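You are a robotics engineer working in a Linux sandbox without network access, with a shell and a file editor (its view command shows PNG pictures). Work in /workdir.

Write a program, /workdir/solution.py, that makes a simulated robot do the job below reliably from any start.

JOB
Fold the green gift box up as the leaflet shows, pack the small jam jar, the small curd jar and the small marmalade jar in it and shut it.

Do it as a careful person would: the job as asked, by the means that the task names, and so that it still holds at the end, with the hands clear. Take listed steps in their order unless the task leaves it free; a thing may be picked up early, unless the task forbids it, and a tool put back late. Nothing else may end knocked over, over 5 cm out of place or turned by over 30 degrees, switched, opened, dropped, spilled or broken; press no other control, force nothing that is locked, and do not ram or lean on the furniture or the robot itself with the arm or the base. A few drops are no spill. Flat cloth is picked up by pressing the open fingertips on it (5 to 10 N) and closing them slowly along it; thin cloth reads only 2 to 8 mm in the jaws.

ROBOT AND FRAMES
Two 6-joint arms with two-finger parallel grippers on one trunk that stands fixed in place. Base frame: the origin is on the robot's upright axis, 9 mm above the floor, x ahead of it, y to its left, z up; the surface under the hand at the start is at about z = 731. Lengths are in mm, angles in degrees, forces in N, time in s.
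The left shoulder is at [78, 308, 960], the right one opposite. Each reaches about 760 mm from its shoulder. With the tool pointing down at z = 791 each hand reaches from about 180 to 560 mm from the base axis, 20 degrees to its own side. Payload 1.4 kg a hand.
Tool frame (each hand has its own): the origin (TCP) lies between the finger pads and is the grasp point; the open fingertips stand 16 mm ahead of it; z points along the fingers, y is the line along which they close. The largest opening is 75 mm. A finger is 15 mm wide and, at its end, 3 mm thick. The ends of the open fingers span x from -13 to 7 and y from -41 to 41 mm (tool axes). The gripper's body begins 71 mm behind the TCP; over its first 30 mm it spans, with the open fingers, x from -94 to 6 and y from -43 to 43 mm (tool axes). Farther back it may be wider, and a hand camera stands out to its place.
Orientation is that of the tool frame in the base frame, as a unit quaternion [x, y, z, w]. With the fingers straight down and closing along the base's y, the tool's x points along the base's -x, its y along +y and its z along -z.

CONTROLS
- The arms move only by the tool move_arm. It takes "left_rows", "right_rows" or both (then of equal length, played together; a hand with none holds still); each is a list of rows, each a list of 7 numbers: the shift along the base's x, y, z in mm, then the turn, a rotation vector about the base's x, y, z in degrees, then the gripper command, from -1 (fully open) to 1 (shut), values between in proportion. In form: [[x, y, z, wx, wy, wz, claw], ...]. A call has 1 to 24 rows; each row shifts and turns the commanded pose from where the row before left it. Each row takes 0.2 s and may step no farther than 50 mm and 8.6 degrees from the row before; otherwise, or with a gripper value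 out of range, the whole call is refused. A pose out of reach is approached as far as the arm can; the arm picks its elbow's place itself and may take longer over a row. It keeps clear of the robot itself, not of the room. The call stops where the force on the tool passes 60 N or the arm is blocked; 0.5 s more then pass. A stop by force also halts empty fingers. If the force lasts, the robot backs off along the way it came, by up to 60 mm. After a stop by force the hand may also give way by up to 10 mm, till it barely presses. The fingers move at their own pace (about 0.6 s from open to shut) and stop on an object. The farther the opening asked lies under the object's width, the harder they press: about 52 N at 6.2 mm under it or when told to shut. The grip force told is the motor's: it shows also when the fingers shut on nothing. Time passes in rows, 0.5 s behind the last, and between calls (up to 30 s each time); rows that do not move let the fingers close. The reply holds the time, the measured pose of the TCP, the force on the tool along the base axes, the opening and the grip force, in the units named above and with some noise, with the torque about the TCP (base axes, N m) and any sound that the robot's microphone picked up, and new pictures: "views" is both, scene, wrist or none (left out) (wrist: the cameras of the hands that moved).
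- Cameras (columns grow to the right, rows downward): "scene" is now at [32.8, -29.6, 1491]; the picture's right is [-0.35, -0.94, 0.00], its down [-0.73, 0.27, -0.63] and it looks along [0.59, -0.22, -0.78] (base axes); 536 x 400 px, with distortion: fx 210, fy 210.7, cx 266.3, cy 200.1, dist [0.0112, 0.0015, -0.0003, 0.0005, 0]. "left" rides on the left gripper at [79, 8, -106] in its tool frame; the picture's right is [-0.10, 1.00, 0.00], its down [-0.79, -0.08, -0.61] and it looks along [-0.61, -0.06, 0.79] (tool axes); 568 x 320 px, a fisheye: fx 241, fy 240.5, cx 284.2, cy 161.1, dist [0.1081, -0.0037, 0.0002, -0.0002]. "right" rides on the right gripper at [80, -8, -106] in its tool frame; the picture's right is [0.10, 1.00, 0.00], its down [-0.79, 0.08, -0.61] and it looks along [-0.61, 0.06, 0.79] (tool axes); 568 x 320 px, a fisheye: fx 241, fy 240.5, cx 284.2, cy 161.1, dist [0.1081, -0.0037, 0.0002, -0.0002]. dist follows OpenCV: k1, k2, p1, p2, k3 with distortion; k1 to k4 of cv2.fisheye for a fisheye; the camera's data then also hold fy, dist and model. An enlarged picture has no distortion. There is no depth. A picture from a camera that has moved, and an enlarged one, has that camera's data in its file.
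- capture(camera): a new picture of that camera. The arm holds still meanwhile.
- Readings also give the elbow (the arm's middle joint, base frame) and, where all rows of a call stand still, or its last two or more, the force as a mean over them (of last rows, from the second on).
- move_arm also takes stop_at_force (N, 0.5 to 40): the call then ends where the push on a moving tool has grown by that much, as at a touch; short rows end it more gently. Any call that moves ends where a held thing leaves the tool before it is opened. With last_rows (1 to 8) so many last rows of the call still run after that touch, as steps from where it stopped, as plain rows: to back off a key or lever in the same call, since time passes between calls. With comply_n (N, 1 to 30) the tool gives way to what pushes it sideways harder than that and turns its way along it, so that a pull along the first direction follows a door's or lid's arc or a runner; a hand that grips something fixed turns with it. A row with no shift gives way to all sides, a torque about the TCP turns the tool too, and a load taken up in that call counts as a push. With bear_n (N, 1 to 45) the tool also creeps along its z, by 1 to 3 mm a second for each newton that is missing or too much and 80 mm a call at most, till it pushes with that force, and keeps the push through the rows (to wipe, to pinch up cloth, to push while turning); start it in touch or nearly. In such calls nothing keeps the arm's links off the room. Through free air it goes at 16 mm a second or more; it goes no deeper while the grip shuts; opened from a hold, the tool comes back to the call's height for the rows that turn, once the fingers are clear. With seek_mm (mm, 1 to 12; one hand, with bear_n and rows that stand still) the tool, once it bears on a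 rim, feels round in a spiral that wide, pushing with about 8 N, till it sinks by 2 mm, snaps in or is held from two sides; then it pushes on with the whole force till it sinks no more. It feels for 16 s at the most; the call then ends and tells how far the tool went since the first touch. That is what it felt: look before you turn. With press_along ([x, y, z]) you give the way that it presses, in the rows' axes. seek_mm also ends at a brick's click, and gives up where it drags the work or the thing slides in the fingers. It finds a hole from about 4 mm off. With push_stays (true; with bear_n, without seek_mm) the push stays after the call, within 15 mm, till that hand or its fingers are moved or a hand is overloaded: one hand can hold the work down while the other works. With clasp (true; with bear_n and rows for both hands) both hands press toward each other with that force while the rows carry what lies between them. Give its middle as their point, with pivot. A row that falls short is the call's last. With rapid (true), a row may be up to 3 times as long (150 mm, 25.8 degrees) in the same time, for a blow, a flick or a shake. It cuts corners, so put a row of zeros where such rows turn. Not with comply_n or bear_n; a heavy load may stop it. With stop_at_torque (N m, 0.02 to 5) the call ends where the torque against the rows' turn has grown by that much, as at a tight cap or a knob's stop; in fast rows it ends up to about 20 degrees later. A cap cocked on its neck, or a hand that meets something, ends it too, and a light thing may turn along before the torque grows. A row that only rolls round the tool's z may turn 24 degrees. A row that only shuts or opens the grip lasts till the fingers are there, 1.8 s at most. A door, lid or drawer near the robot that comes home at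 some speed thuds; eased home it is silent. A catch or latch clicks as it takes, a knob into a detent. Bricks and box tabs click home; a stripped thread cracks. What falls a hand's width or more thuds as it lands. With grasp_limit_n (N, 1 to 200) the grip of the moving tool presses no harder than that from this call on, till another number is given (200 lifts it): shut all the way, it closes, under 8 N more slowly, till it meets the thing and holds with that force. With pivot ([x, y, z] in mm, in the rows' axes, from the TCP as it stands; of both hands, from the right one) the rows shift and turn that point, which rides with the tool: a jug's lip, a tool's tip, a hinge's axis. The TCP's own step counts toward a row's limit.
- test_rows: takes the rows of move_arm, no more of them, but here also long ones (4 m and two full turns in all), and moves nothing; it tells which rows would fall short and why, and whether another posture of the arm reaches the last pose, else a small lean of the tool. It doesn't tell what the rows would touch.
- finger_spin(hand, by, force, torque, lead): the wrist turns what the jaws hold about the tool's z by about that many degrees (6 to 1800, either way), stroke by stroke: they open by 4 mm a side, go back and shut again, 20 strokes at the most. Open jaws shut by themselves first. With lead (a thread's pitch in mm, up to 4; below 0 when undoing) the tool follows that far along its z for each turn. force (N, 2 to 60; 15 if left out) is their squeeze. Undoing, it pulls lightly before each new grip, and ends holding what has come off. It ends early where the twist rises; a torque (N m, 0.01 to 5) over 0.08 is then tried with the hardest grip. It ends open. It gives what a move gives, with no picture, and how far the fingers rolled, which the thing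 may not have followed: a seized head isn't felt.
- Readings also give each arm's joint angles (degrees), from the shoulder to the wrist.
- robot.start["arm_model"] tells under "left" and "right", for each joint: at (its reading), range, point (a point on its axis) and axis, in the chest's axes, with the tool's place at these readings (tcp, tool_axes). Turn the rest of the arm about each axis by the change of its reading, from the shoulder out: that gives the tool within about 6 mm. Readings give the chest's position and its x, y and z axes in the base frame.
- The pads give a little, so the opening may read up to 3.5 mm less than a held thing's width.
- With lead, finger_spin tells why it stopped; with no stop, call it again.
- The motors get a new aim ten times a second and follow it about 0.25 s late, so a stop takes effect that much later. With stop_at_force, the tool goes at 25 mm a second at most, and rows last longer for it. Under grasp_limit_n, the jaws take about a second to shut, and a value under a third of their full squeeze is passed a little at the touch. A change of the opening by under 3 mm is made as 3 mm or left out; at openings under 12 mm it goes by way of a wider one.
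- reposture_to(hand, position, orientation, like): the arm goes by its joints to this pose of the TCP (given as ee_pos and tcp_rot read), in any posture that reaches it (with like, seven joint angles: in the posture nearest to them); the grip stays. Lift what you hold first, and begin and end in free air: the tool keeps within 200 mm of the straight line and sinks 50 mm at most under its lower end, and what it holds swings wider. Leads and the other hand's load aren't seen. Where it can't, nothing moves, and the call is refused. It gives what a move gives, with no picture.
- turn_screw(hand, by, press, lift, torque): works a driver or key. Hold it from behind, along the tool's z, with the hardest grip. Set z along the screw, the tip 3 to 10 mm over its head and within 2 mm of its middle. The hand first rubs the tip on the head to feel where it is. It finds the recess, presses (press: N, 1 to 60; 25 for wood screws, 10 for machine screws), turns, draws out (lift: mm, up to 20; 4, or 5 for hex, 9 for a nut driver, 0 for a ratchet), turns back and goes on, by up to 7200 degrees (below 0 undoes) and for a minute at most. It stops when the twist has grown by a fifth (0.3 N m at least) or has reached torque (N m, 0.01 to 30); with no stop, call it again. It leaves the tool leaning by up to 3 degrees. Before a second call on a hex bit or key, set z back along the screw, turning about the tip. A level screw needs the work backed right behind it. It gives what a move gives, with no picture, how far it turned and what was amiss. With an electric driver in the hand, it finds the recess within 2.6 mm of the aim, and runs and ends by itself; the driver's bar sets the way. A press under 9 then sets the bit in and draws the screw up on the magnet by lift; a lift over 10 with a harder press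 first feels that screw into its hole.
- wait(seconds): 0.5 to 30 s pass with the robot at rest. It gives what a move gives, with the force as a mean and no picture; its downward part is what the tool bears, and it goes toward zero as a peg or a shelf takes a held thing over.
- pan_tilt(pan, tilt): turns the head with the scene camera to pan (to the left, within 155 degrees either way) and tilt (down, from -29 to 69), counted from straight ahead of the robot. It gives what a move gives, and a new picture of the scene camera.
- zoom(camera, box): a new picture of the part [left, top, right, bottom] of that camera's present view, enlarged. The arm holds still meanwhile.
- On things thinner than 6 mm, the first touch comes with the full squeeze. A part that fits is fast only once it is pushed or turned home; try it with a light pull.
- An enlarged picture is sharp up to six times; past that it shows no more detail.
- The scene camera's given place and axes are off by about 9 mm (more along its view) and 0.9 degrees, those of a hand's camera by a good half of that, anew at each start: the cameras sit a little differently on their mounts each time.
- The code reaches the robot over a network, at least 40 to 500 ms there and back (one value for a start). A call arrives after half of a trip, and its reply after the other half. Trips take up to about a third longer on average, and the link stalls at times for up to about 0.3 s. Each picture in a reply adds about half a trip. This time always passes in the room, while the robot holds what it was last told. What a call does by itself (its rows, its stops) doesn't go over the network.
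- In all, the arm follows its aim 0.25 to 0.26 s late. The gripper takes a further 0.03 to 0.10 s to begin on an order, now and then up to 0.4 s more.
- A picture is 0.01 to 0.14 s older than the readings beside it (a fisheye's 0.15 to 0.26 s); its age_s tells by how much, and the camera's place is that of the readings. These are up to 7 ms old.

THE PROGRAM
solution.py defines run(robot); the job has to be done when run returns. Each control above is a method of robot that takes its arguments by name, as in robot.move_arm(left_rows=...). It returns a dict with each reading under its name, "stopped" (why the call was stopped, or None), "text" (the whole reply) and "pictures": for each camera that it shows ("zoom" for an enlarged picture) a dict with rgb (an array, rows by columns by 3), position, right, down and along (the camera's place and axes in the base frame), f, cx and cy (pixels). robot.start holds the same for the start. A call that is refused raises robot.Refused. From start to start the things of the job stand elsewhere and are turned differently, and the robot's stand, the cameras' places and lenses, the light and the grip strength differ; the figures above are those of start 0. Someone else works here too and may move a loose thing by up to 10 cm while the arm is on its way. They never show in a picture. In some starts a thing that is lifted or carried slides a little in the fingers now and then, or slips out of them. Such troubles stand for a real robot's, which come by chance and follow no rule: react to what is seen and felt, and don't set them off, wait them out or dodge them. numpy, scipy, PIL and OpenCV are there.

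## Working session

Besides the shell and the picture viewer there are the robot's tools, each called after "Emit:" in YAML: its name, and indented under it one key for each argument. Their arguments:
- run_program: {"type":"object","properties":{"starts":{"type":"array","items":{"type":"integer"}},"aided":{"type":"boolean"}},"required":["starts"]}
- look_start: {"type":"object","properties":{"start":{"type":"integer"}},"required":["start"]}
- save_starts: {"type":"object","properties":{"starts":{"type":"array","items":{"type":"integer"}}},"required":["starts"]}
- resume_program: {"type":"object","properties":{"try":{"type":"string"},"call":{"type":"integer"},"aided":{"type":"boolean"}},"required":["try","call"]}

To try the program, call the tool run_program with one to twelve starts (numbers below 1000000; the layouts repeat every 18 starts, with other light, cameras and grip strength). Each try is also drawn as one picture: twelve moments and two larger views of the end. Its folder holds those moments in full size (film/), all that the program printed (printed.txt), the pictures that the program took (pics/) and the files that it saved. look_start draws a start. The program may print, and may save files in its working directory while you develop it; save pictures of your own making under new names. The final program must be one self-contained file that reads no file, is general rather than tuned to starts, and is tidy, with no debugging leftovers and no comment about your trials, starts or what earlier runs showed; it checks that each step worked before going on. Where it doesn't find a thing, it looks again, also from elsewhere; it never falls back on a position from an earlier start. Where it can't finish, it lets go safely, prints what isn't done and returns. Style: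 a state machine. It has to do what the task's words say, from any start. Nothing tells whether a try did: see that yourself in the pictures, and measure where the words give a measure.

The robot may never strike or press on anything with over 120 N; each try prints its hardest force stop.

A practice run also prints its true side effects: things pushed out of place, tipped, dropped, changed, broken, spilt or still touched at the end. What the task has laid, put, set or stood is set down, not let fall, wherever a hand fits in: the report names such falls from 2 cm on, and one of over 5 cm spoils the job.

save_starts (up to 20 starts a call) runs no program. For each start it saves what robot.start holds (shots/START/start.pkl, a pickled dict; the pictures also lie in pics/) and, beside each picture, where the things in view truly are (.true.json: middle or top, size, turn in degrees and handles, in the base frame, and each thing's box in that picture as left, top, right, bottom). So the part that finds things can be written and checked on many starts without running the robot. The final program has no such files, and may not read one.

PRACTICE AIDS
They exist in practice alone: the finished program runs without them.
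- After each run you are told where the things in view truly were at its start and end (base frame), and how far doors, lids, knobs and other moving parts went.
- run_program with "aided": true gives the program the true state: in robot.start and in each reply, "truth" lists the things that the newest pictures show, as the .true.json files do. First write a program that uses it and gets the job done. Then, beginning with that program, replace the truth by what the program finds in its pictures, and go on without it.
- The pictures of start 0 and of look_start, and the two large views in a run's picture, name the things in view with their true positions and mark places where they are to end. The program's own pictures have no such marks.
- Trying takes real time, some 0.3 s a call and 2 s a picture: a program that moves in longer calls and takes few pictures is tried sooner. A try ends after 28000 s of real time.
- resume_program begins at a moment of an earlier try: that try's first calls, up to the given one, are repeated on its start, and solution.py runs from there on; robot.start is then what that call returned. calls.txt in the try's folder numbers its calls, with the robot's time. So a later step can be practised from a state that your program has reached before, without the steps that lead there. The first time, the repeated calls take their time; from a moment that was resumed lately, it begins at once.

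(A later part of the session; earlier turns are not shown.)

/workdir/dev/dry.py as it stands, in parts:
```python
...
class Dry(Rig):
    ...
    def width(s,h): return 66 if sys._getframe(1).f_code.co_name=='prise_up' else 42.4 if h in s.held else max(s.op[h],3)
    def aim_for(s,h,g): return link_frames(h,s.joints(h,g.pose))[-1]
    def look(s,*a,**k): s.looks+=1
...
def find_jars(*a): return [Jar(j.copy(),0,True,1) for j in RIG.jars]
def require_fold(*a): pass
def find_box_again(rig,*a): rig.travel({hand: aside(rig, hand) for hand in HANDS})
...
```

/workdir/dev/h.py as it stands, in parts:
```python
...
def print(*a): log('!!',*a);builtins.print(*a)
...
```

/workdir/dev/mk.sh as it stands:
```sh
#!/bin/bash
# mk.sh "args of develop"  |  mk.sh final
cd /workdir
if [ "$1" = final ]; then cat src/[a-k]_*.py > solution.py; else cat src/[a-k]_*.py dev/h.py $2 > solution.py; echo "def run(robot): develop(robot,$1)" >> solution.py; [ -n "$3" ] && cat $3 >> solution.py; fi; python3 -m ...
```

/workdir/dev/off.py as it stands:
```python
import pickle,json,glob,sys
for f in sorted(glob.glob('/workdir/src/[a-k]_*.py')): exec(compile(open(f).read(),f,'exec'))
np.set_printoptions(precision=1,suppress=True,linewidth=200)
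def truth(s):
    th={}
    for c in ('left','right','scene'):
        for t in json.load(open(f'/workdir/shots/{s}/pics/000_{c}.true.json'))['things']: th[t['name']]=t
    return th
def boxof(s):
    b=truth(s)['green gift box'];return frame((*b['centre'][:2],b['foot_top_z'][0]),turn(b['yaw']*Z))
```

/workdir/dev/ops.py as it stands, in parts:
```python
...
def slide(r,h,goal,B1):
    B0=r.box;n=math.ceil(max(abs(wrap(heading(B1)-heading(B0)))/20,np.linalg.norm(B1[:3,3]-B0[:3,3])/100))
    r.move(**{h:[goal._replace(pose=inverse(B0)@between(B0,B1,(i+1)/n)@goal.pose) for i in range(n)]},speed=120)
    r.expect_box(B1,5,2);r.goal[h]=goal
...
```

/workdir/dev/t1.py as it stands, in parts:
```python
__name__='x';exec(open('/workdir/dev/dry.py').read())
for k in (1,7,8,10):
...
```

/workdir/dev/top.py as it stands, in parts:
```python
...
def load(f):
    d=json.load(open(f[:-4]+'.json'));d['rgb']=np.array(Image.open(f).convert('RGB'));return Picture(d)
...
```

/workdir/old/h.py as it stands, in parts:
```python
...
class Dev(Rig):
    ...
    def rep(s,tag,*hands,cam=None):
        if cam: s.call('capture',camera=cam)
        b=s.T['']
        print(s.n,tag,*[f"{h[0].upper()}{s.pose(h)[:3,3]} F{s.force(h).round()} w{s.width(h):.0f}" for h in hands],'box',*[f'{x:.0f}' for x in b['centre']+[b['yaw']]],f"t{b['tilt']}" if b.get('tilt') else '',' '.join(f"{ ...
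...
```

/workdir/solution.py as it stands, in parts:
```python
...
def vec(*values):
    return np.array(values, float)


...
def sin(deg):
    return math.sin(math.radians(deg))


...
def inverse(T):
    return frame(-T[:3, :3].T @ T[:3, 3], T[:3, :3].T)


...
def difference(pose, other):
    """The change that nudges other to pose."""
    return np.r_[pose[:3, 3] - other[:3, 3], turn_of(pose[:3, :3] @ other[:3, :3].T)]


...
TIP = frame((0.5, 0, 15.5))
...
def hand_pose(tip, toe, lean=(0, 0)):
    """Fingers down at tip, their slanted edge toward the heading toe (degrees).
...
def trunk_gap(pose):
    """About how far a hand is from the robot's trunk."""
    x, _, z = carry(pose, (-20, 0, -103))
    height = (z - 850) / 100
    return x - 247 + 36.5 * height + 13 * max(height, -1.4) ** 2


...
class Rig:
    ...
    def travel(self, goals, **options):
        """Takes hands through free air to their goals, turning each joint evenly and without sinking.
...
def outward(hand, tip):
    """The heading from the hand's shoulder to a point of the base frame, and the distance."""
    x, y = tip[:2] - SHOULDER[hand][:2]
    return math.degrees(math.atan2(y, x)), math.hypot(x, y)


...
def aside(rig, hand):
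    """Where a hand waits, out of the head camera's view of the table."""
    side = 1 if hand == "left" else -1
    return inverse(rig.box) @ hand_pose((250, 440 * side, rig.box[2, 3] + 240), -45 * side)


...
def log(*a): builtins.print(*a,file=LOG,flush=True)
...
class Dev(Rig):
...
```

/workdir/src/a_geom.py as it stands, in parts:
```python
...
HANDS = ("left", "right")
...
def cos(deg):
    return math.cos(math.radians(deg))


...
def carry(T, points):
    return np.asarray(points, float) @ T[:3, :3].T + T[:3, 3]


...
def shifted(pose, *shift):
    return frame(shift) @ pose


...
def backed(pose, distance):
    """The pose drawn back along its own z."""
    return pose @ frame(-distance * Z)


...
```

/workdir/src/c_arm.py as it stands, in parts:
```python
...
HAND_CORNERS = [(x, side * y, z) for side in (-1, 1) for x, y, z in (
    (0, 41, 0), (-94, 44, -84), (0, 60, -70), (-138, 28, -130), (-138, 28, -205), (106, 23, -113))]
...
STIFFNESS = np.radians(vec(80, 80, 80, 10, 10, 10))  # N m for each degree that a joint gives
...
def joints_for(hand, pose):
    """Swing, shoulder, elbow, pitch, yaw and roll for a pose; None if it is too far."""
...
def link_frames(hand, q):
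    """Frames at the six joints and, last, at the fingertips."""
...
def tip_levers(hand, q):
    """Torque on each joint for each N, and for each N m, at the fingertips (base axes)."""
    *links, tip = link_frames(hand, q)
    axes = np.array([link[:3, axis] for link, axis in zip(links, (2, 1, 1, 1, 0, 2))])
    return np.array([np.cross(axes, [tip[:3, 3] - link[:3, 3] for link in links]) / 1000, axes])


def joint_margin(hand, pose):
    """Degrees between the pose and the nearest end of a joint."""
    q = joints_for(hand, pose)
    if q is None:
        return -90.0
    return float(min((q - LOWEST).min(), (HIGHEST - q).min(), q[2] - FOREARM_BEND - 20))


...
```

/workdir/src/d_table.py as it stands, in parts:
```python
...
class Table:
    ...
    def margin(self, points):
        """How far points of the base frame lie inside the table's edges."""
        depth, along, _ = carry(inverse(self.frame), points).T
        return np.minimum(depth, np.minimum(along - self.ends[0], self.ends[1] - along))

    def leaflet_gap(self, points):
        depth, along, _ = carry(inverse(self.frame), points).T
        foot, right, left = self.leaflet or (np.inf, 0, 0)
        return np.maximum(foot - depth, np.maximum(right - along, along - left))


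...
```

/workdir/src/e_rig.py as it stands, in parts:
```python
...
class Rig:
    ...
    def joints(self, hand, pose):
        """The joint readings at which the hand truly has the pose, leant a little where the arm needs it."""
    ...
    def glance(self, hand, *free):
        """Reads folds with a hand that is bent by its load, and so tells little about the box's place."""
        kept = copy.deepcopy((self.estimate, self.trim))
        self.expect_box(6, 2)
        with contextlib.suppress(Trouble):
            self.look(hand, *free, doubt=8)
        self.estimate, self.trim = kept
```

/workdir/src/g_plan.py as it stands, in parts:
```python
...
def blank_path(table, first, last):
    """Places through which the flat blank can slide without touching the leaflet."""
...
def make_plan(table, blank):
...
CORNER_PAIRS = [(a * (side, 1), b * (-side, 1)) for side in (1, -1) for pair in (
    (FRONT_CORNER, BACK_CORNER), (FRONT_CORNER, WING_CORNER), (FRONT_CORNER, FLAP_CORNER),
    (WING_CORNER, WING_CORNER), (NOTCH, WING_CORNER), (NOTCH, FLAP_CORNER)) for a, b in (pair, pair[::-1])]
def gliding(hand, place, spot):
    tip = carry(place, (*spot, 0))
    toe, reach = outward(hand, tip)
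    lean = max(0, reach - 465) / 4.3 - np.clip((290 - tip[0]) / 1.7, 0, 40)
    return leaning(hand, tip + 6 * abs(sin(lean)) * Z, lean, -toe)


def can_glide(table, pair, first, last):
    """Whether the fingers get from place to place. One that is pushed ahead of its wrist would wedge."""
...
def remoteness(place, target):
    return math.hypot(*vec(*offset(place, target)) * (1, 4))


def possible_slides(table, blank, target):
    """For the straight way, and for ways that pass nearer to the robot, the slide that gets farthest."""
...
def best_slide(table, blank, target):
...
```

```bash
cd /workdir && cat src/d_table.py
```

```text
# ---------------------------------------------------------------- the table and what is on it

TABLE_GUESS = 735.0  # height of the table top until it has been measured
CELL = 5.0
GRID = np.stack(np.meshgrid(np.arange(50, 1000, CELL), np.arange(-800, 800, CELL), indexing="ij"), -1)
IN_FRONT = (abs(GRID - (500, 0)) < (200, 450)).all(-1)
JAR_RADIUS, JAR_HEIGHT, LABEL_RADIUS = 21.5, 40.0, 14.5


def top_view(picture, camera, height):
    """The colours of GRID at a height, and which of its cells the picture holds."""
    points = carry(inverse(camera), at_height(GRID.reshape(-1, 2), height))
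    pixels = picture.project(points).reshape(GRID.shape)
    return picture.colours(pixels), picture.holds(pixels, 1)


def seen_at(picture, camera, pixels, height):
    """The points at a height that the pixels show."""
    rays = picture.rays(pixels) @ camera[:3, :3].T
    return camera[:3, 3] + rays * (height - camera[2, 3]) / np.minimum(rays[:, 2:], -0.2)


def colours_in_front(picture):
    rgb, held = top_view(picture, picture.pose, TABLE_GUESS)
    return rgb[held & IN_FRONT]


def white_balance(picture):
    """The gains that make the table top a light grey."""
    rgb = colours_in_front(picture)
    level = np.percentile(rgb.mean(1), 85)
    rgb = rgb[rgb.max(1) < 250]
    white = np.median(rgb[rgb.min(1) >= np.percentile(rgb.min(1), 90)], 0)
    return 205 / level * white.mean() / white


def card_greenness(pictures):
    rgb = np.concatenate([colours_in_front(picture) for picture in pictures])
    values = greenness(rgb[rgb[:, 1] > 60])
    require(np.any(values > 0.06), "nothing green is in view")
    return float(np.median(values[values > 0.06]))


def grown(mask, cells):
    return cv2.dilate(mask.astype(np.uint8), cv2.getStructuringElement(cv2.MORPH_ELLIPSE, (2 * cells + 1,) * 2))


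def draw_box(place, folds, eye, size, corner):
    """What the box hides of the table from an eye, on a map whose first cell lies at corner."""
    drawn = np.zeros(size, np.uint8)
    for outline in box_outlines(folds):
        rays = carry(place, outline) - eye
        cells = (eye[:2] + rays[:, :2] * (place[2, 3] - eye[2]) / rays[:, 2:] - corner) / CELL
        cv2.fillPoly(drawn, [np.round(cells[:, ::-1] * 8).astype(np.int32)], 1, shift=3)
    return drawn


def find_box(picture, camera, folds, near, reach, swing):
    """The box's place within reach (mm) and swing (degrees) of near, or None."""
    rgb, held = top_view(picture, camera, near[2, 3])
    votes = np.where(picture.is_card(rgb), 1, -1 * (rgb.max(-1) > 90)) * held
    votes, best, place = np.pad(votes.astype(np.float32), 66), 0.4, None
    within = (np.linalg.norm(GRID - near[:2, 3], axis=-1) < reach).astype(np.uint8)
    for angle in range(-swing, swing + 1, 3):
        turned = near @ frame(axes=turn(angle * Z))
        shape = draw_box(turned, folds, camera[:3, 3], (133, 133), near[:2, 3] - 66 * CELL)
        scores = cv2.matchTemplate(votes, (2.0 * shape - grown(shape, 4)).astype(np.float32), cv2.TM_CCORR)
        _, score, _, (column, row) = cv2.minMaxLoc(scores / shape.sum(), within)
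        if score > best:
            best, place = score, frame((*GRID[row, column], near[2, 3]), turned[:3, :3])
    return place


class Table:
    """The table's near edge, its ends and the leaflet that stands on it.

    Its frame has x pointing across the table from the near edge, and y along that edge.
    """

    def __init__(self, picture, camera, blank):
        rgb, held = top_view(picture, camera, blank[2, 3])
        shown = held & (grown(draw_box(blank, {}, camera[:3, 3], held.shape, GRID[0, 0]), 3) == 0)
        rgb, cells = cv2.blur(rgb, (3, 3))[shown], at_height(GRID[shown], 0)
        grey = np.ptp(rgb, axis=1) < 0.08 * rgb.max(1) + 8
        votes = np.where(grey | (rgb.min(1) > 175), rgb.min(1) > 115, -1)
        marks = np.arange(-1000, 1000, CELL)

        def near_edge(angle):
            counts = np.histogram(cells @ vec(cos(angle), sin(angle), 0), marks, weights=votes)[0]
            rise = np.convolve(counts, [1] * 5 + [-1] * 5, "same")
            return rise.max(), marks[rise.argmax()] + 5, angle

        _, distance, angle = max(map(near_edge, range(-50, 51)))
        self.frame = frame(axes=turn(angle * Z)) @ frame(distance * X)
        depth, along, _ = carry(inverse(self.frame), cells).T
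        band = (depth > 15) & (depth < 400)
        total = np.cumsum(np.histogram(along[band], marks, weights=np.minimum(votes, 0.3)[band])[0] - 0.1)
        last = np.argmax(total - np.minimum.accumulate(total))
        self.ends = marks[np.argmin(total[:last + 1]) + 1], marks[last]
        drawn = picture.is_card(rgb) & (depth > 250) & (along > self.ends[0] + 150) & (along < self.ends[1] - 150)
        self.leaflet = None
        if drawn.sum() > 50:
            foot = np.percentile(depth[drawn], 2)
            right, left = np.percentile(along[drawn & (depth < foot + 110)], (1, 99))
            self.leaflet = foot - 40, right - 35, left + 55

    def margin(self, points):
        """How far points of the base frame lie inside the table's edges."""
        depth, along, _ = carry(inverse(self.frame), points).T
        return np.minimum(depth, np.minimum(along - self.ends[0], self.ends[1] - along))

    def leaflet_gap(self, points):
        depth, along, _ = carry(inverse(self.frame), points).T
        foot, right, left = self.leaflet or (np.inf, 0, 0)
        return np.maximum(foot - depth, np.maximum(right - along, along - left))


class Jar(NamedTuple):
    middle: np.ndarray
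    hue: float
    upright: bool  # the round label on its lid is seen lying level
    fit: float


def circle_through(points):
    """The centre of the circle that fits points of a plane, and their distances from it."""
    centre = np.linalg.lstsq(at_height(2 * points, 1.0), (points ** 2).sum(1), rcond=None)[0][:2]
    return centre, np.linalg.norm(points - centre, axis=1)


def jar_outline(picture, camera, middle):
    ring = [(JAR_RADIUS * cos(angle), JAR_RADIUS * sin(angle)) for angle in range(0, 360, 15)]
    rims = np.concatenate([at_height(ring, z) for z in (-JAR_HEIGHT / 2, JAR_HEIGHT / 2)])
    return cv2.convexHull(picture.project(carry(inverse(camera), middle + rims)).astype(np.float32))


def jar_of_patch(picture, camera, height, patch, holes, hue):
    """The jar that a coloured patch with holes would be."""
    def middle_of(outline):
        moments = cv2.moments(outline)
        pixel = vec(moments["m10"], moments["m01"]) / (moments["m00"] + 1e-9)
        return seen_at(picture, camera, pixel, height + JAR_HEIGHT / 2)[0]

    seen = cv2.convexHull(patch.astype(np.float32))
    middle, upright = middle_of(seen), False
    middle += middle - middle_of(jar_outline(picture, camera, middle))
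    for hole in holes:
        centre, radii = circle_through(seen_at(picture, camera, hole, height + JAR_HEIGHT)[:, :2])
        if abs(radii.mean() - LABEL_RADIUS) < 3.5 and radii.std() < 1.2:
            middle, upright = vec(*centre, height + JAR_HEIGHT / 2), True
    expected = jar_outline(picture, camera, middle)
    common, _ = cv2.intersectConvexConvex(seen, expected)
    return Jar(middle, hue, upright, common / (cv2.contourArea(seen) + cv2.contourArea(expected) - common))


def find_jars(picture, camera, height):
    """The red, orange and yellow jars that stand at a height."""
    hue, saturation, value = cv2.split(cv2.cvtColor(cv2.GaussianBlur(picture.rgb, (3, 3), 0), cv2.COLOR_RGB2HSV))
    jars = []
    for tint, least in itertools.product(range(-12, 61, 8), (0.2, 0.33, 0.46)):
        mask = (abs(wrap(hue - tint)) < 13) & (saturation > least) & (saturation * value > 16)
        contours, tree = cv2.findContours(mask.astype(np.uint8), cv2.RETR_CCOMP, cv2.CHAIN_APPROX_NONE)
        large = [(index, contour) for index, contour in enumerate(contours) if cv2.contourArea(contour) > 60]
        for index, patch in large:
            if tree[0, index, 3] < 0:
                holes = [hole for number, hole in large if tree[0, number, 3] == index]
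                tone = float(np.median(wrap(hue[patch[:, 0, 1], patch[:, 0, 0]])))
                jars.append(jar_of_patch(picture, camera, height, patch, holes, tone))
    return distinct([jar for jar in jars if jar.fit > (0.25 if jar.upright else 0.55)])


def ranged(picture, camera, middle):
    """Where a jar that is taken to be at middle is, by the size of the label on its lid; None without one."""
    spokes, steps = vec(*[(cos(angle), sin(angle), 0) for angle in range(0, 360, 10)]), np.arange(9, 20, 0.3)
    eye, top = camera[:3, 3], middle + JAR_HEIGHT / 2 * Z
    for _ in range(3):
        pixels = picture.project(carry(inverse(camera), top + np.kron(spokes, steps[:, None])))
        red, _, blue = picture.colours(pixels).T
        radii, _ = steepest_rise((red - 1.3 * blue).reshape(len(spokes), -1), steps)
        rim = (top + spokes * radii[:, None])[:, :2]
        for count in (36, 30, 26, 26):
            centre, radii = circle_through(rim[:count])
            rim = rim[np.argsort(abs(np.linalg.norm(rim - centre, axis=1) - np.median(radii)))]
        top = eye + (vec(*centre, top[2]) - eye) * LABEL_RADIUS / radii.mean()
    return top - JAR_HEIGHT / 2 * Z if radii.std() < 0.5 else None


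def distinct(jars):
    """The best sighting of each jar, best first."""
    kept = []
    for jar in sorted(jars, key=lambda jar: -jar.fit - jar.upright):
        if all(np.linalg.norm(jar.middle - other.middle) > 35 for other in kept):
            kept.append(jar)
    return kept
```

```bash
cd /workdir && grep -n "ranged" dev/dry.py; sed -i 's/^def require_fold(\*a): pass/def require_fold(*a): pass\ndef ranged(*a): return None/' dev/dry.py; python3 dev/dry.py 0,11,13 PLACE 2>&1 | tail -30; sed -n '/def play/,/return count/p' src/e_rig.py | head -5
```

```text
== 0 [395.   0.] -175 [420.   0.] -90 calls 2 rows 20 looks 0
  CLEAR FAILED something is in the left arm's way clear_jars:154 park_jars:149 move_jar:132
== 11 [395.   0.] -175 [420.   0.] -90 calls 2 rows 17 looks 0
  CLEAR FAILED something is in the left arm's way clear_jars:154 park_jars:149 move_jar:132
== 13 [395.   0.] -175 [410.   0.] -90 calls 2 rows 12 looks 0
  CLEAR FAILED something is in the right arm's way clear_jars:154 park_jars:149 move_jar:132
    def play(self, steps, options):
        """Sends steps, each an aim and an opening for some hands, and returns how many of them were made."""
        rows = {f"{hand}_rows": [] for hand in steps[0]}
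        for step in steps:
            for hand, (aim, self.opening[hand]) in step.items():
```

```bash
cd /workdir && python3 - <<'E'
import sys
sys.path.insert(0,'dev'); from ed import F
F('/workdir/dev/dry.py').rep("def aim_for(s,h,g): return link_frames(h,s.joints(h,g.pose))[-1]","def aim_for(s,h,g): s.wanted[h]=s.joints(h,g.pose);return link_frames(h,s.wanted[h])[-1]\n    def glance(s,*a): pass")
E
(python3 dev/dry.py 0,1,2,3,4,5,6,7,8 END > /tmp/d1.txt 2>&1 &) ; python3 dev/dry.py 9,10,11,12,13,14,15,16,17 END > /tmp/d2.txt 2>&1; sleep 20; cat /tmp/d1.txt /tmp/d2.txt | cut -c1-150 | awk '!s[$0]++' | head -120
```

```text
== 0 [395.   0.] -175 [420.   0.] -90 slides 3.0 calls 345 rows 2095 looks 74
  BACK raise_back:122 hands=17
  LID pinch_front:149 Rjar=7
  LID let_go:67 Rjar=9
== 1 [405.   0.] -175 [420.   0.] -90 slides 2.8 calls 344 rows 2088 looks 74
== 2 [405.   0.] -175 [420.   0.] -90 slides 1.4 calls 345 rows 2117 looks 70
== 3 [415.   0.] -175 [420.   0.] -90 slides 2.8 calls 336 rows 2022 looks 74
== 4 [395.   0.] -175 [420.   0.] -90 slides 2.8 calls 344 rows 2085 looks 74
  CLEAR take_jar:75 Ljm=5
== 5 [395.   0.] -175 [420.   0.] -90 slides 4.2 calls 335 rows 2029 looks 78
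== 6 [395.   0.] -175 [420.   0.] -90 slides 2.8 calls 344 rows 2087 looks 74
== 7 [445.   0.] -172 [450.   0.] -90 slides 2.8 calls 336 rows 2014 looks 74
  PLACE slide_blank:170 Rjm=6
  SIDES raise_side:259 Ljar=7
== 8 [395.   0.] -175 [420.   0.] -90 slides 2.8 calls 352 rows 2111 looks 74
== 9 [395.   0.] -175 [420.   0.] -90 slides 1.4 calls 337 rows 2059 looks 70
== 10 [395.   0.] -175 [420.   0.] -90 slides 4.2 calls 359 rows 2155 looks 78
== 11 [395.   0.] -175 [420.   0.] -90 calls 9 rows 64 looks 0
  PLACE FAILED the blank doesn't slide to its place place_blank:183 require:26
== 12 [395.   0.] -175 [420.   0.] -90 slides 2.8 calls 344 rows 2078 looks 74
== 13 [395.   0.] -175 [410.   0.] -90 slides 1.4 calls 337 rows 2013 looks 70
  BACK raise_back:105 Rleaflet=-10
  EARS fold_ear:200 Rleaflet=-41
  EARS fold_ear:205 Rleaflet=-50
  EARS fold_ear:210 Rleaflet=-35
  LID lower_lid:117 Rleaflet=-28
== 14 [415.   0.] -175 [420.   0.] -90 slides 5.6 calls 342 rows 2031 looks 82
== 15 [395.   0.] -175 [410.   0.] -90 slides 1.4 calls 329 rows 1973 looks 70
  SIDES raise_side:259 Ljar=3
== 16 [395.   0.] -175 [400.   0.] -90 slides 2.8 calls 352 rows 2121 looks 74
  CLEAR move_jar:135 Lleaflet=-10
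== 17 [395.   0.] -175 [420.   0.] -90 slides 3.0 calls 337 rows 2028 looks 74
```

```bash
cd /workdir && python3 dev/dry.py 11,13,16 EDGES >/dev/null; python3 - <<'E'
import cv2,numpy as np
a=cv2.imread('/workdir/view/dry.png');b=np.hstack([cv2.resize(cv2.imread(f'/workdir/shots/{s}/pics/000_scene.png'),(420,313)) for s in (11,13,16)])
cv2.imwrite('/workdir/view/m.png',np.vstack([a,b]))
E
```

```text
(no output)
```

View /workdir/view/m.png

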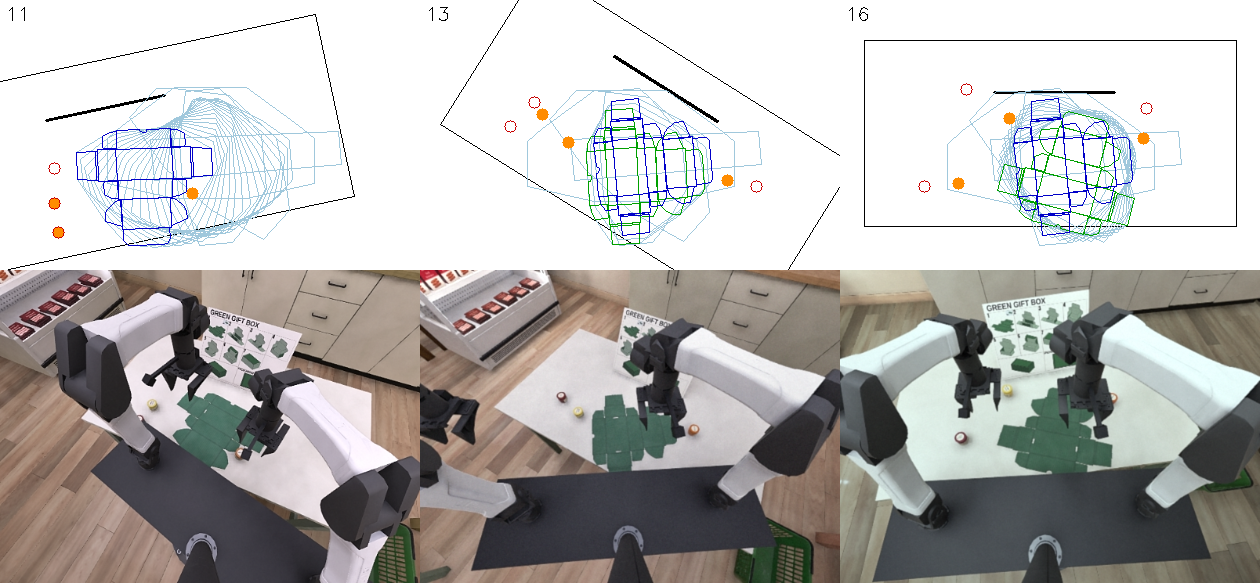

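```bash
cd /workdir && cat > /tmp/t.py <<'E'
__name__='x'
exec(open('/workdir/dev/dry.py').read())
r=Dry(11);T=r.table;plan=make_plan(T,r.box);print(remoteness(r.box,plan.sideways))
def why(table,pair,first,last):
    tips=[];o=[]
    for hand,(spot,_) in zip(HANDS,pair):
        pose=gliding(hand,last,spot);tips.append(pose[:3,3])
        if joint_margin(hand,pose)<4: o.append(hand[0]+'jm');continue
        if pose[2,2]>-cos(38): o.append(hand[0]+'lean')
        if pose[0,3]<245:o.append(hand[0]+'x')
        if table.margin(tips[-1])<20:o.append(hand[0]+'edge')
        if table.leaflet_gap(carry(pose,HAND_CORNERS)).min()<10:o.append(hand[0]+'leaf%d'%table.leaflet_gap(carry(pose,HAND_CORNERS)).min())
        levers=tip_levers(hand,joints_for(hand,pose))[0]
        sinking,step=(levers[:,2]/STIFFNESS)@levers,tips[-1]-carry(first,(*spot,0))
        if sinking@step>sinking[2]*(0.42*np.linalg.norm(step)+1):o.append(hand[0]+'wedge%.2f'%(sinking@step/sinking[2]/np.linalg.norm(step)))
    if tips[0][1]-tips[1][1]<=215:o.append('close')
    return o
for detour in (0,60,120):
  path=blank_path(T,r.box,shifted(plan.sideways,-detour,0,0))
  for pair in CORNER_PAIRS:
    for i,(a,b) in enumerate(zip([r.box]+path,path)):
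        w=why(T,pair,a,b)
        if w: break
    if 'close' not in w or i: print(detour,pair[0][0],pair[1][0],i,len(path),w)
E
python3 /tmp/t.py; python3 - <<'E'
import json
for s in (11,13,16,0):
  th={}
  for c in ('left','right','scene'):
    for t in json.load(open(f'/workdir/shots/{s}/pics/000_{c}.true.json'))['things']: th[t['name']]=t
  print(s,[ (k,{a:b for a,b in t.items() if a not in('name','box')}) for k,t in th.items() if 'gift box' not in k and 'jar' not in k])
E
```

```text
432.30082118820917
0 [152. -67.] [-152.   67.] 0 17 ['lleaf-24']
0 [152.  67.] [-152.  -67.] 0 17 ['rwedge1.00']
0 [152. -67.] [-130.  123.] 0 17 ['lleaf-24']
0 [130. 123.] [-152.  -67.] 0 17 ['rwedge1.00']
0 [152. -67.] [-93. 219.] 0 17 ['lleaf-24', 'rjm']
0 [ 93. 219.] [-152.  -67.] 0 17 ['llean', 'lx', 'lwedge1.00', 'rwedge1.00']
0 [130. 123.] [-130.  123.] 1 17 ['lwedge0.54']
0 [130. 123.] [-130.  123.] 1 17 ['lwedge0.54']
60 [152. -67.] [-152.   67.] 0 17 ['lleaf-24']
60 [152.  67.] [-152.  -67.] 0 17 ['rwedge1.00']
60 [152. -67.] [-130.  123.] 0 17 ['lleaf-24']
60 [130. 123.] [-152.  -67.] 0 17 ['rwedge1.00']
60 [152. -67.] [-93. 219.] 0 17 ['lleaf-24', 'rjm']
60 [ 93. 219.] [-152.  -67.] 0 17 ['llean', 'lx', 'lwedge1.00', 'rwedge1.00']
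60 [130. 123.] [-130.  123.] 1 17 ['lwedge0.66']
60 [130. 123.] [-130.  123.] 1 17 ['lwedge0.66']
120 [152. -67.] [-152.   67.] 0 17 ['lleaf-24']
120 [152.  67.] [-152.  -67.] 0 17 ['rwedge1.00']
120 [152. -67.] [-130.  123.] 0 17 ['lleaf-24']
120 [130. 123.] [-152.  -67.] 0 17 ['rwedge1.00']
120 [152. -67.] [-93. 219.] 0 17 ['lleaf-24', 'rjm']
120 [ 93. 219.] [-152.  -67.] 0 17 ['llean', 'lx', 'lwedge1.00', 'rwedge1.00']
120 [130. 123.] [-130.  123.] 1 17 ['lwedge0.75']
120 [130. 123.] [-130.  123.] 1 17 ['lwedge0.75']
11 []
13 []
16 []
0 []
```

```bash
cd /workdir && cat > /tmp/sl.py <<'E'
__name__='x'
exec(open('/workdir/dev/dry.py').read())
for k in range(18):
    r=Dry(k);T=r.table;plan=make_plan(T,r.box);b=r.box;o=[]
    for _ in range(6):
        s=remoteness(b,plan.sideways)>22 and best_slide(T,b,plan.sideways)
        if not s: break
        le=lambda p:[round(math.degrees(math.acos(min(1,-gliding(h,p,s.corners[h][0])[2,2])))) for h in HANDS]
        b=s.path[-1];o.append(f"{le(s.path[0])}>{le(b)} {s.remaining:.0f}")
    print(k,' | '.join(o))
E
python3 /tmp/sl.py > /tmp/a.txt &
sleep 3; python3 - <<'E'
import sys
sys.path.insert(0,'dev'); from ed import F
F('g_').rep("tips[-1] - carry(first, (*spot, 0))","carry(last, (*spot, 0)) - carry(first, (*spot, 0))")
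E
python3 /tmp/sl.py > /tmp/b.txt; wait; paste -d'\n' /tmp/a.txt /tmp/b.txt | uniq
```

```text
0 [0, 14]>[1, 0] 122 | [0, 0]>[0, 0] 0
0 [0, 14]>[1, 0] 122 | [0, 19]>[0, 0] 0
1 [0, 0]>[5, 0] 127 | [0, 0]>[0, 0] 0
1 [0, 0]>[5, 0] 127 | [0, 26]>[0, 0] 0
2 [11, 0]>[0, 2] 0
2 [19, 10]>[17, 0] 0
3 [0, 3]>[11, 0] 48 | [0, 12]>[0, 2] 0
3 [0, 25]>[0, 0] 0
4 [0, 3]>[3, 0] 96 | [0, 16]>[0, 0] 0
4 [0, 16]>[6, 0] 50 | [0, 5]>[0, 0] 0
5 [0, 0]>[0, 3] 359 | [0, 4]>[5, 0] 120 | [0, 0]>[0, 0] 0
5 [0, 0]>[0, 3] 359 | [0, 4]>[23, 4] 48 | [0, 0]>[0, 0] 0
6 [0, 2]>[4, 0] 99 | [0, 16]>[0, 0] 0
6 [0, 15]>[6, 0] 75 | [0, 10]>[0, 0] 0
7 [0, 0]>[0, 0] 124 | [4, 0]>[0, 4] 27
7 [19, 0]>[0, 4] 28
8 [0, 0]>[3, 0] 69 | [0, 8]>[0, 0] 0
9 [0, 0]>[0, 0] 0
9 [0, 34]>[0, 0] 0
10 [0, 0]>[0, 0] 299 | [0, 0]>[3, 5] 51 | [0, 3]>[0, 0] 0
10 [0, 18]>[9, 0] 219 | [0, 0]>[1, 0] 58 | [0, 0]>[0, 0] 0
11 
11 [0, 22]>[3, 26] 351 | [0, 0]>[22, 6] 54 | [0, 0]>[0, 0] 0
12 [0, 14]>[3, 0] 75 | [0, 15]>[0, 0] 0
12 [0, 36]>[6, 0] 33 | [0, 11]>[0, 11] 0
13 [0, 5]>[0, 0] 0
14 [0, 0]>[0, 0] 340 | [0, 9]>[0, 0] 183 | [0, 2]>[0, 0] 52 | [0, 14]>[0, 2] 0
14 [0, 36]>[4, 0] 105 | [0, 28]>[0, 2] 0
15 [0, 3]>[0, 0] 0
16 [7, 0]>[1, 0] 60 | [0, 12]>[0, 8] 0
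17 [14, 0]>[4, 3] 75 | [0, 8]>[0, 0] 0
17 [14, 0]>[4, 3] 75 | [0, 3]>[0, 11] 0
```

```bash
cd /workdir && python3 - <<'E'
import sys
sys.path.insert(0,'dev'); from ed import F
f=F('g_')
f.rep("def can_glide(table, pair, first, last):","def can_glide(table, pair, first, last, lean):")
f.rep("pose[2, 2] > -cos(38)","pose[2, 2] > -cos(lean)")
f.rep("def possible_slides(table, blank, target):","def possible_slides(table, blank, target, lean):")
f.rep("can_glide(table, pair, first, last):\n                    break","can_glide(table, pair, first, last, lean):\n                    break")
f.cut("def best_slide","def spanned_by",'''def best_slide(table, blank, target):
    """The most promising slide, with the fingers as upright as they can be; None if none gets nearer."""
    def prospect(slide):
        after = [following.remaining for following in possible_slides(table, slide.path[-1], target, lean)]
        return min(after + [slide.remaining]) + 0.2 * slide.remaining

    for lean in (17, 27, 38):
        slides = [slide for slide in possible_slides(table, blank, target, lean)
                  if slide.remaining < remoteness(blank, target) - 8]
        if slides:
            return min(slides, key=prospect)
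    return None


''')
E
python3 /tmp/sl.py > /tmp/b.txt; paste -d'\n' /tmp/a.txt /tmp/b.txt | uniq; python3 dev/dry.py 11 END
```

```text
0 [0, 14]>[1, 0] 122 | [0, 0]>[0, 0] 0
1 [0, 0]>[5, 0] 127 | [0, 0]>[0, 0] 0
2 [11, 0]>[0, 2] 0
3 [0, 3]>[11, 0] 48 | [0, 12]>[0, 2] 0
4 [0, 3]>[3, 0] 96 | [0, 16]>[0, 0] 0
4 [0, 16]>[6, 0] 50 | [0, 5]>[0, 0] 0
5 [0, 0]>[0, 3] 359 | [0, 4]>[5, 0] 120 | [0, 0]>[0, 0] 0
5 [0, 0]>[0, 3] 383 | [0, 2]>[16, 1] 72 | [0, 0]>[0, 0] 0
6 [0, 2]>[4, 0] 99 | [0, 16]>[0, 0] 0
6 [0, 15]>[6, 0] 75 | [0, 10]>[0, 0] 0
7 [0, 0]>[0, 0] 124 | [4, 0]>[0, 4] 27
8 [0, 0]>[3, 0] 69 | [0, 8]>[0, 0] 0
9 [0, 0]>[0, 0] 0
10 [0, 0]>[0, 0] 299 | [0, 0]>[3, 5] 51 | [0, 3]>[0, 0] 0
10 [0, 0]>[0, 7] 276 | [0, 0]>[3, 4] 51 | [0, 3]>[0, 0] 0
11 
11 [0, 22]>[3, 26] 351 | [0, 0]>[17, 3] 81 | [0, 0]>[0, 0] 0
12 [0, 14]>[3, 0] 75 | [0, 15]>[0, 0] 0
13 [0, 5]>[0, 0] 0
14 [0, 0]>[0, 0] 340 | [0, 9]>[0, 0] 183 | [0, 2]>[0, 0] 52 | [0, 14]>[0, 2] 0
15 [0, 3]>[0, 0] 0
16 [7, 0]>[1, 0] 60 | [0, 12]>[0, 8] 0
17 [14, 0]>[4, 3] 75 | [0, 8]>[0, 0] 0
17 [14, 0]>[4, 3] 75 | [0, 3]>[0, 11] 0
== 11 [395.   0.] -175 [420.   0.] -90 slides 4.2 calls 328 rows 1999 looks 78
  BACK raise_back:122 hands=17
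  EARS fold_ear:200 Lleaflet=-15
  EARS fold_ear:205 Lleaflet=-24
  EARS fold_ear:210 Lleaflet=-5
  PACK take_jar:75 Ltrunk=14
  PACK take_jar:80 Ltrunk=4 Ljar=7
  PACK take_jar:82 Ltrunk=-7 Ljar=0
  PACK take_jar:84 Ltrunk=-7 Ljar=0
  PACK pack_jar:168 Ltrunk=-1 Ljar=7 Ljm=0
  PACK set_down:98 Ljar=3
  PACK set_down:101 Ljar=5
  LID pinch_front:149 Rjar=7
  LID let_go:67 Rjar=9
```

```bash
cd /workdir && cat > /tmp/x.py <<'E'
def develop(robot):
    r=Dev(robot);r.estimate.values[:4]=400,0,736,-90
    r.travel({h:aside(r,h) for h in HANDS})
    for h,s in (('left',1),):
      for lean in (0,-15):
        for y in (400,450,500,550,600):
          o=[]
          for x in (130,155,180,205,230,255):
            tip=vec(x,s*y,755);toe,_=outward(h,tip);p=hand_pose(tip,toe,-lean*vec(cos(toe),sin(toe))*-1)
            c=difference(p@inverse(TIP),r.aim[h]@inverse(TIP))
            t=robot.test_rows(**{h+'_rows':[[c[0],c[1],0,*c[3:],-1],[0,0,c[2],0,0,0,-1]]})['text']
            log(lean,y,x,round(joint_margin(h,p)),round(trunk_gap(p)),t.replace('\n',' ')[:300])
E
dev/mk.sh "" /tmp/x.py; cp solution.py /tmp/probe.py
```

```text
(no output)
```

Emit:
run_program:
  starts: [11]
  aided: true

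```text
start 11: the program ran to its end; ended at 17 s after 61 calls; force stops 0; side effects: none; picture: runs/109_start11/film.png
truly, at the start (base frame, mm): green gift box middle [405.0, 220.0, 733.0], turned 92.0 degrees; small jam jar middle [177.0, 507.0, 751.0], turned -39.0 degrees; green gift box inside top [401.0, 220.0, 734.0], turned 92.0 degrees; small curd jar middle [273.0, 519.0, 751.0], turned 24.0 degrees; small marmalade jar middle [306.0, 60.0, 751.0], turned -60.0 degrees; green gift box left lid wing middle [244.0, 110.0, 733.0], turned to 0.0 degrees (shut 90.0, open 0.0); green gift box left back ear middle [327.0, 105.0, 733.0], turned to 0.0 degrees (shut 90.0, open 0.0); green gift box left inner wall middle [411.0, 26.0, 733.0], turned to -0.0 degrees (shut 90.0, open 0.0); green gift box left wall top middle [410.0, 60.0, 733.0], turned to -0.0 degrees (shut 90.0, open 0.0); green gift box left outer wall middle [409.0, 95.0, 733.0], turned to -0.0 degrees (shut 90.0, open 0.0); green gift box right lid wing middle [238.0, 320.0, 733.0], turned to 0.0 degrees (shut 90.0, open 0.0); green gift box right back ear middle [321.0, 330.0, 733.0], turned to 0.0 degrees (shut 90.0, open 0.0); green gift box lid middle [241.0, 215.0, 733.0], turned to -0.0 degrees (shut 90.0, open 0.0); green gift box back wall middle [322.0, 218.0, 733.0], turned to -0.0 degrees (shut 90.0, open 0.0); green gift box tuck flap middle [163.0, 213.0, 733.0], turned to -0.0 degrees (shut 90.0, open 0.0); green gift box right outer wall middle [402.0, 345.0, 733.0], turned to -0.0 degrees (shut 90.0, open 0.0)
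truly, at the end (base frame, mm): green gift box middle [405.0, 220.0, 733.0], turned 92.0 degrees; small jam jar middle [177.0, 507.0, 751.0], turned -39.0 degrees; green gift box inside top [401.0, 220.0, 734.0], turned 92.0 degrees; small curd jar middle [273.0, 519.0, 751.0], turned 24.0 degrees; small marmalade jar middle [306.0, 60.0, 751.0], turned -60.0 degrees; green gift box right lid wing middle [238.0, 320.0, 733.0], turned to 0.0 degrees (shut 90.0, open 0.0); green gift box right back ear middle [321.0, 330.0, 733.0], turned to 0.0 degrees (shut 90.0, open 0.0); green gift box right inner wall middle [400.0, 414.0, 733.0], turned to -0.0 degrees (shut 90.0, open 0.0); green gift box right wall top middle [401.0, 380.0, 733.0], turned to -0.0 degrees (shut 90.0, open 0.0); green gift box right outer wall middle [402.0, 345.0, 733.0], turned to -0.0 degrees (shut 90.0, open 0.0); green gift box lid middle [241.0, 215.0, 733.0], turned to -0.0 degrees (shut 90.0, open 0.0); green gift box back wall middle [322.0, 218.0, 733.0], turned to -0.0 degrees (shut 90.0, open 0.0); green gift box tuck flap middle [163.0, 213.0, 733.0], turned to -0.0 degrees (shut 90.0, open 0.0); green gift box right front ear middle [484.0, 335.0, 733.0], turned to -0.0 degrees (shut 90.0, open 0.0); green gift box front wall middle [488.0, 222.0, 733.0], turned to 0.0 degrees (shut 90.0, open 0.0); green gift box left lid wing middle [244.0, 110.0, 733.0], turned to 0.0 degrees (shut 90.0, open 0.0)
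truly, parts that move: green gift box left lid wing turns from 90 (shut) to 0 (open) degrees: 0 at the start, 0 to 0 on the way, 0 at the end; green gift box left back ear turns from 90 (shut) to 0 (open) degrees: 0 at the start, 0 to 0 on the way, 0 at the end; green gift box left inner wall turns from 90 (shut) to 0 (open) degrees: -0 at the start, -0 to -0 on the way, -0 at the end; green gift box left wall top turns from 90 (shut) to 0 (open) degrees: -0 at the start, -0 to -0 on the way, -0 at the end; green gift box left outer wall turns from 90 (shut) to 0 (open) degrees: -0 at the start, -0 to -0 on the way, -0 at the end; green gift box right lid wing turns from 90 (shut) to 0 (open) degrees: 0 at the start, 0 to 0 on the way, 0 at the end; green gift box right back ear turns from 90 (shut) to 0 (open) degrees: 0 at the start, 0 to 0 on the way, 0 at the end; green gift box lid turns from 90 (shut) to 0 (open) degrees: -0 at the start, -0 to -0 on the way, -0 at the end
```

```bash
cd /workdir && grep -v ' m ' runs/109_start11/log.txt | cut -c1-110 | awk '{k=$1" "$2; s=($0 ~ /short|block|cannot|can.t/ && $0 !~ /[Nn]o row/)?"X":"ok"; a[k]=a[k]" | "$3" jm"$4" t"$5" "s} END{for(k in a) print k,a[k]}' | sort -k1,1n -k2,2n; grep -v ' m ' runs/109_start11/log.txt | cut -d' ' -f6- | sed -E 's/[0-9.]+/N/g' | sort | uniq -c
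```

```text
-15 400  | 130 jm2 t-118 X | 155 jm5 t-93 X | 180 jm9 t-69 X | 205 jm13 t-44 X | 230 jm18 t-20 X | 255 jm23 t5 X
-15 450  | 130 jm11 t-116 X | 155 jm14 t-92 X | 180 jm17 t-68 X | 205 jm21 t-43 X | 230 jm25 t-19 X | 255 jm29 t6 X
-15 500  | 130 jm21 t-116 X | 155 jm23 t-91 X | 180 jm26 t-67 X | 205 jm29 t-43 X | 230 jm33 t-18 X | 255 jm37 t7 ok
-15 550  | 130 jm32 t-115 ok | 155 jm34 t-91 ok | 180 jm37 t-67 ok | 205 jm40 t-42 ok | 230 jm43 t-17 ok | 255 jm47 t7 ok
-15 600  | 130 jm44 t-115 ok | 155 jm46 t-91 ok | 180 jm48 t-66 ok | 205 jm51 t-42 ok | 230 jm54 t-17 ok | 255 jm58 t8 ok
0 400  | 130 jm16 t-103 X | 155 jm20 t-75 X | 180 jm24 t-49 X | 205 jm28 t-23 ok | 230 jm33 t3 ok | 255 jm39 t29 ok
0 450  | 130 jm26 t-106 X | 155 jm29 t-78 ok | 180 jm32 t-52 ok | 205 jm36 t-25 ok | 230 jm41 t1 ok | 255 jm46 t27 ok
0 500  | 130 jm37 t-107 ok | 155 jm39 t-80 ok | 180 jm42 t-54 ok | 205 jm46 t-27 ok | 230 jm50 t-1 ok | 255 jm54 t25 ok
0 550  | 130 jm49 t-109 ok | 155 jm51 t-82 ok | 180 jm54 t-55 ok | 205 jm56 t-29 ok | 230 jm55 t-3 ok | 255 jm53 t23 ok
0 600  | 130 jm54 t-109 ok | 155 jm53 t-83 ok | 180 jm52 t-57 ok | 205 jm51 t-30 ok | 230 jm49 t-4 ok | 255 jm47 t22 ok
     39 every row is in reach
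      5 left hand would fall short: row N (row N: the arm would meet the robot's body; short by N mm and N degrees; no clear posture reaches the last pose from here)
      6 left hand would fall short: row N (row N: the arm would meet the robot's body; short by N mm and N degrees; no clear posture reaches the last pose from here; it does with the tool turned by [-N, -N, -N] degrees about the base axes)
      5 left hand would fall short: row N (row N: the arm would meet the robot's body; short by N mm and N degrees; no clear posture reaches the last pose from here; it does with the tool turned by [-N, N, -N] degrees about the base axes)
      5 left hand would fall short: row N (row N: the arm would meet the robot's body; short by N mm and N degrees; no clear posture reaches the last pose from here; it does with the tool turned by [-N, N, N] degrees about the base axes)
```

```bash
cd /workdir && python3 - <<'E'
import sys
sys.path.insert(0,'dev'); from ed import F
f=F('c_')
f.rep('''    x, _, z = carry(pose, (-20, 0, -103))''','''    x, y, z = carry(pose, (-20, 0, -103))''')
f.rep('''13 * max(height, -1.4) ** 2''','''13 * max(height, -1.4) ** 2 + 0.8 * max(0, abs(y) - 380)''')
f=F('f_')
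f.rep('''    return min(joint_margin(hand, pose), trunk_gap(pose) - 15)''','''    """How far the arm stays from the ends of its joints, from the trunk and from its own shoulder."""
    return min(joint_margin(hand, pose), trunk_gap(pose) - 15, outward(hand, backed(pose, 350)[:3, 3])[1] - 190)''')
E
python3 dev/dry.py 11 END; echo "TRACE.update(tuck_flap='right')" > /tmp/x.py; dev/mk.sh "most=3" /tmp/x.py
```

```text
== 11 [395.   0.] -175 [420.   0.] -90 slides 4.2 calls 327 rows 1995 looks 78
  BACK raise_back:122 hands=17
  EARS fold_ear:200 Lleaflet=-15
  EARS fold_ear:205 Lleaflet=-24
  EARS fold_ear:210 Lleaflet=-5
  LID pinch_front:149 Rjar=7
  LID let_go:68 Rjar=9
```

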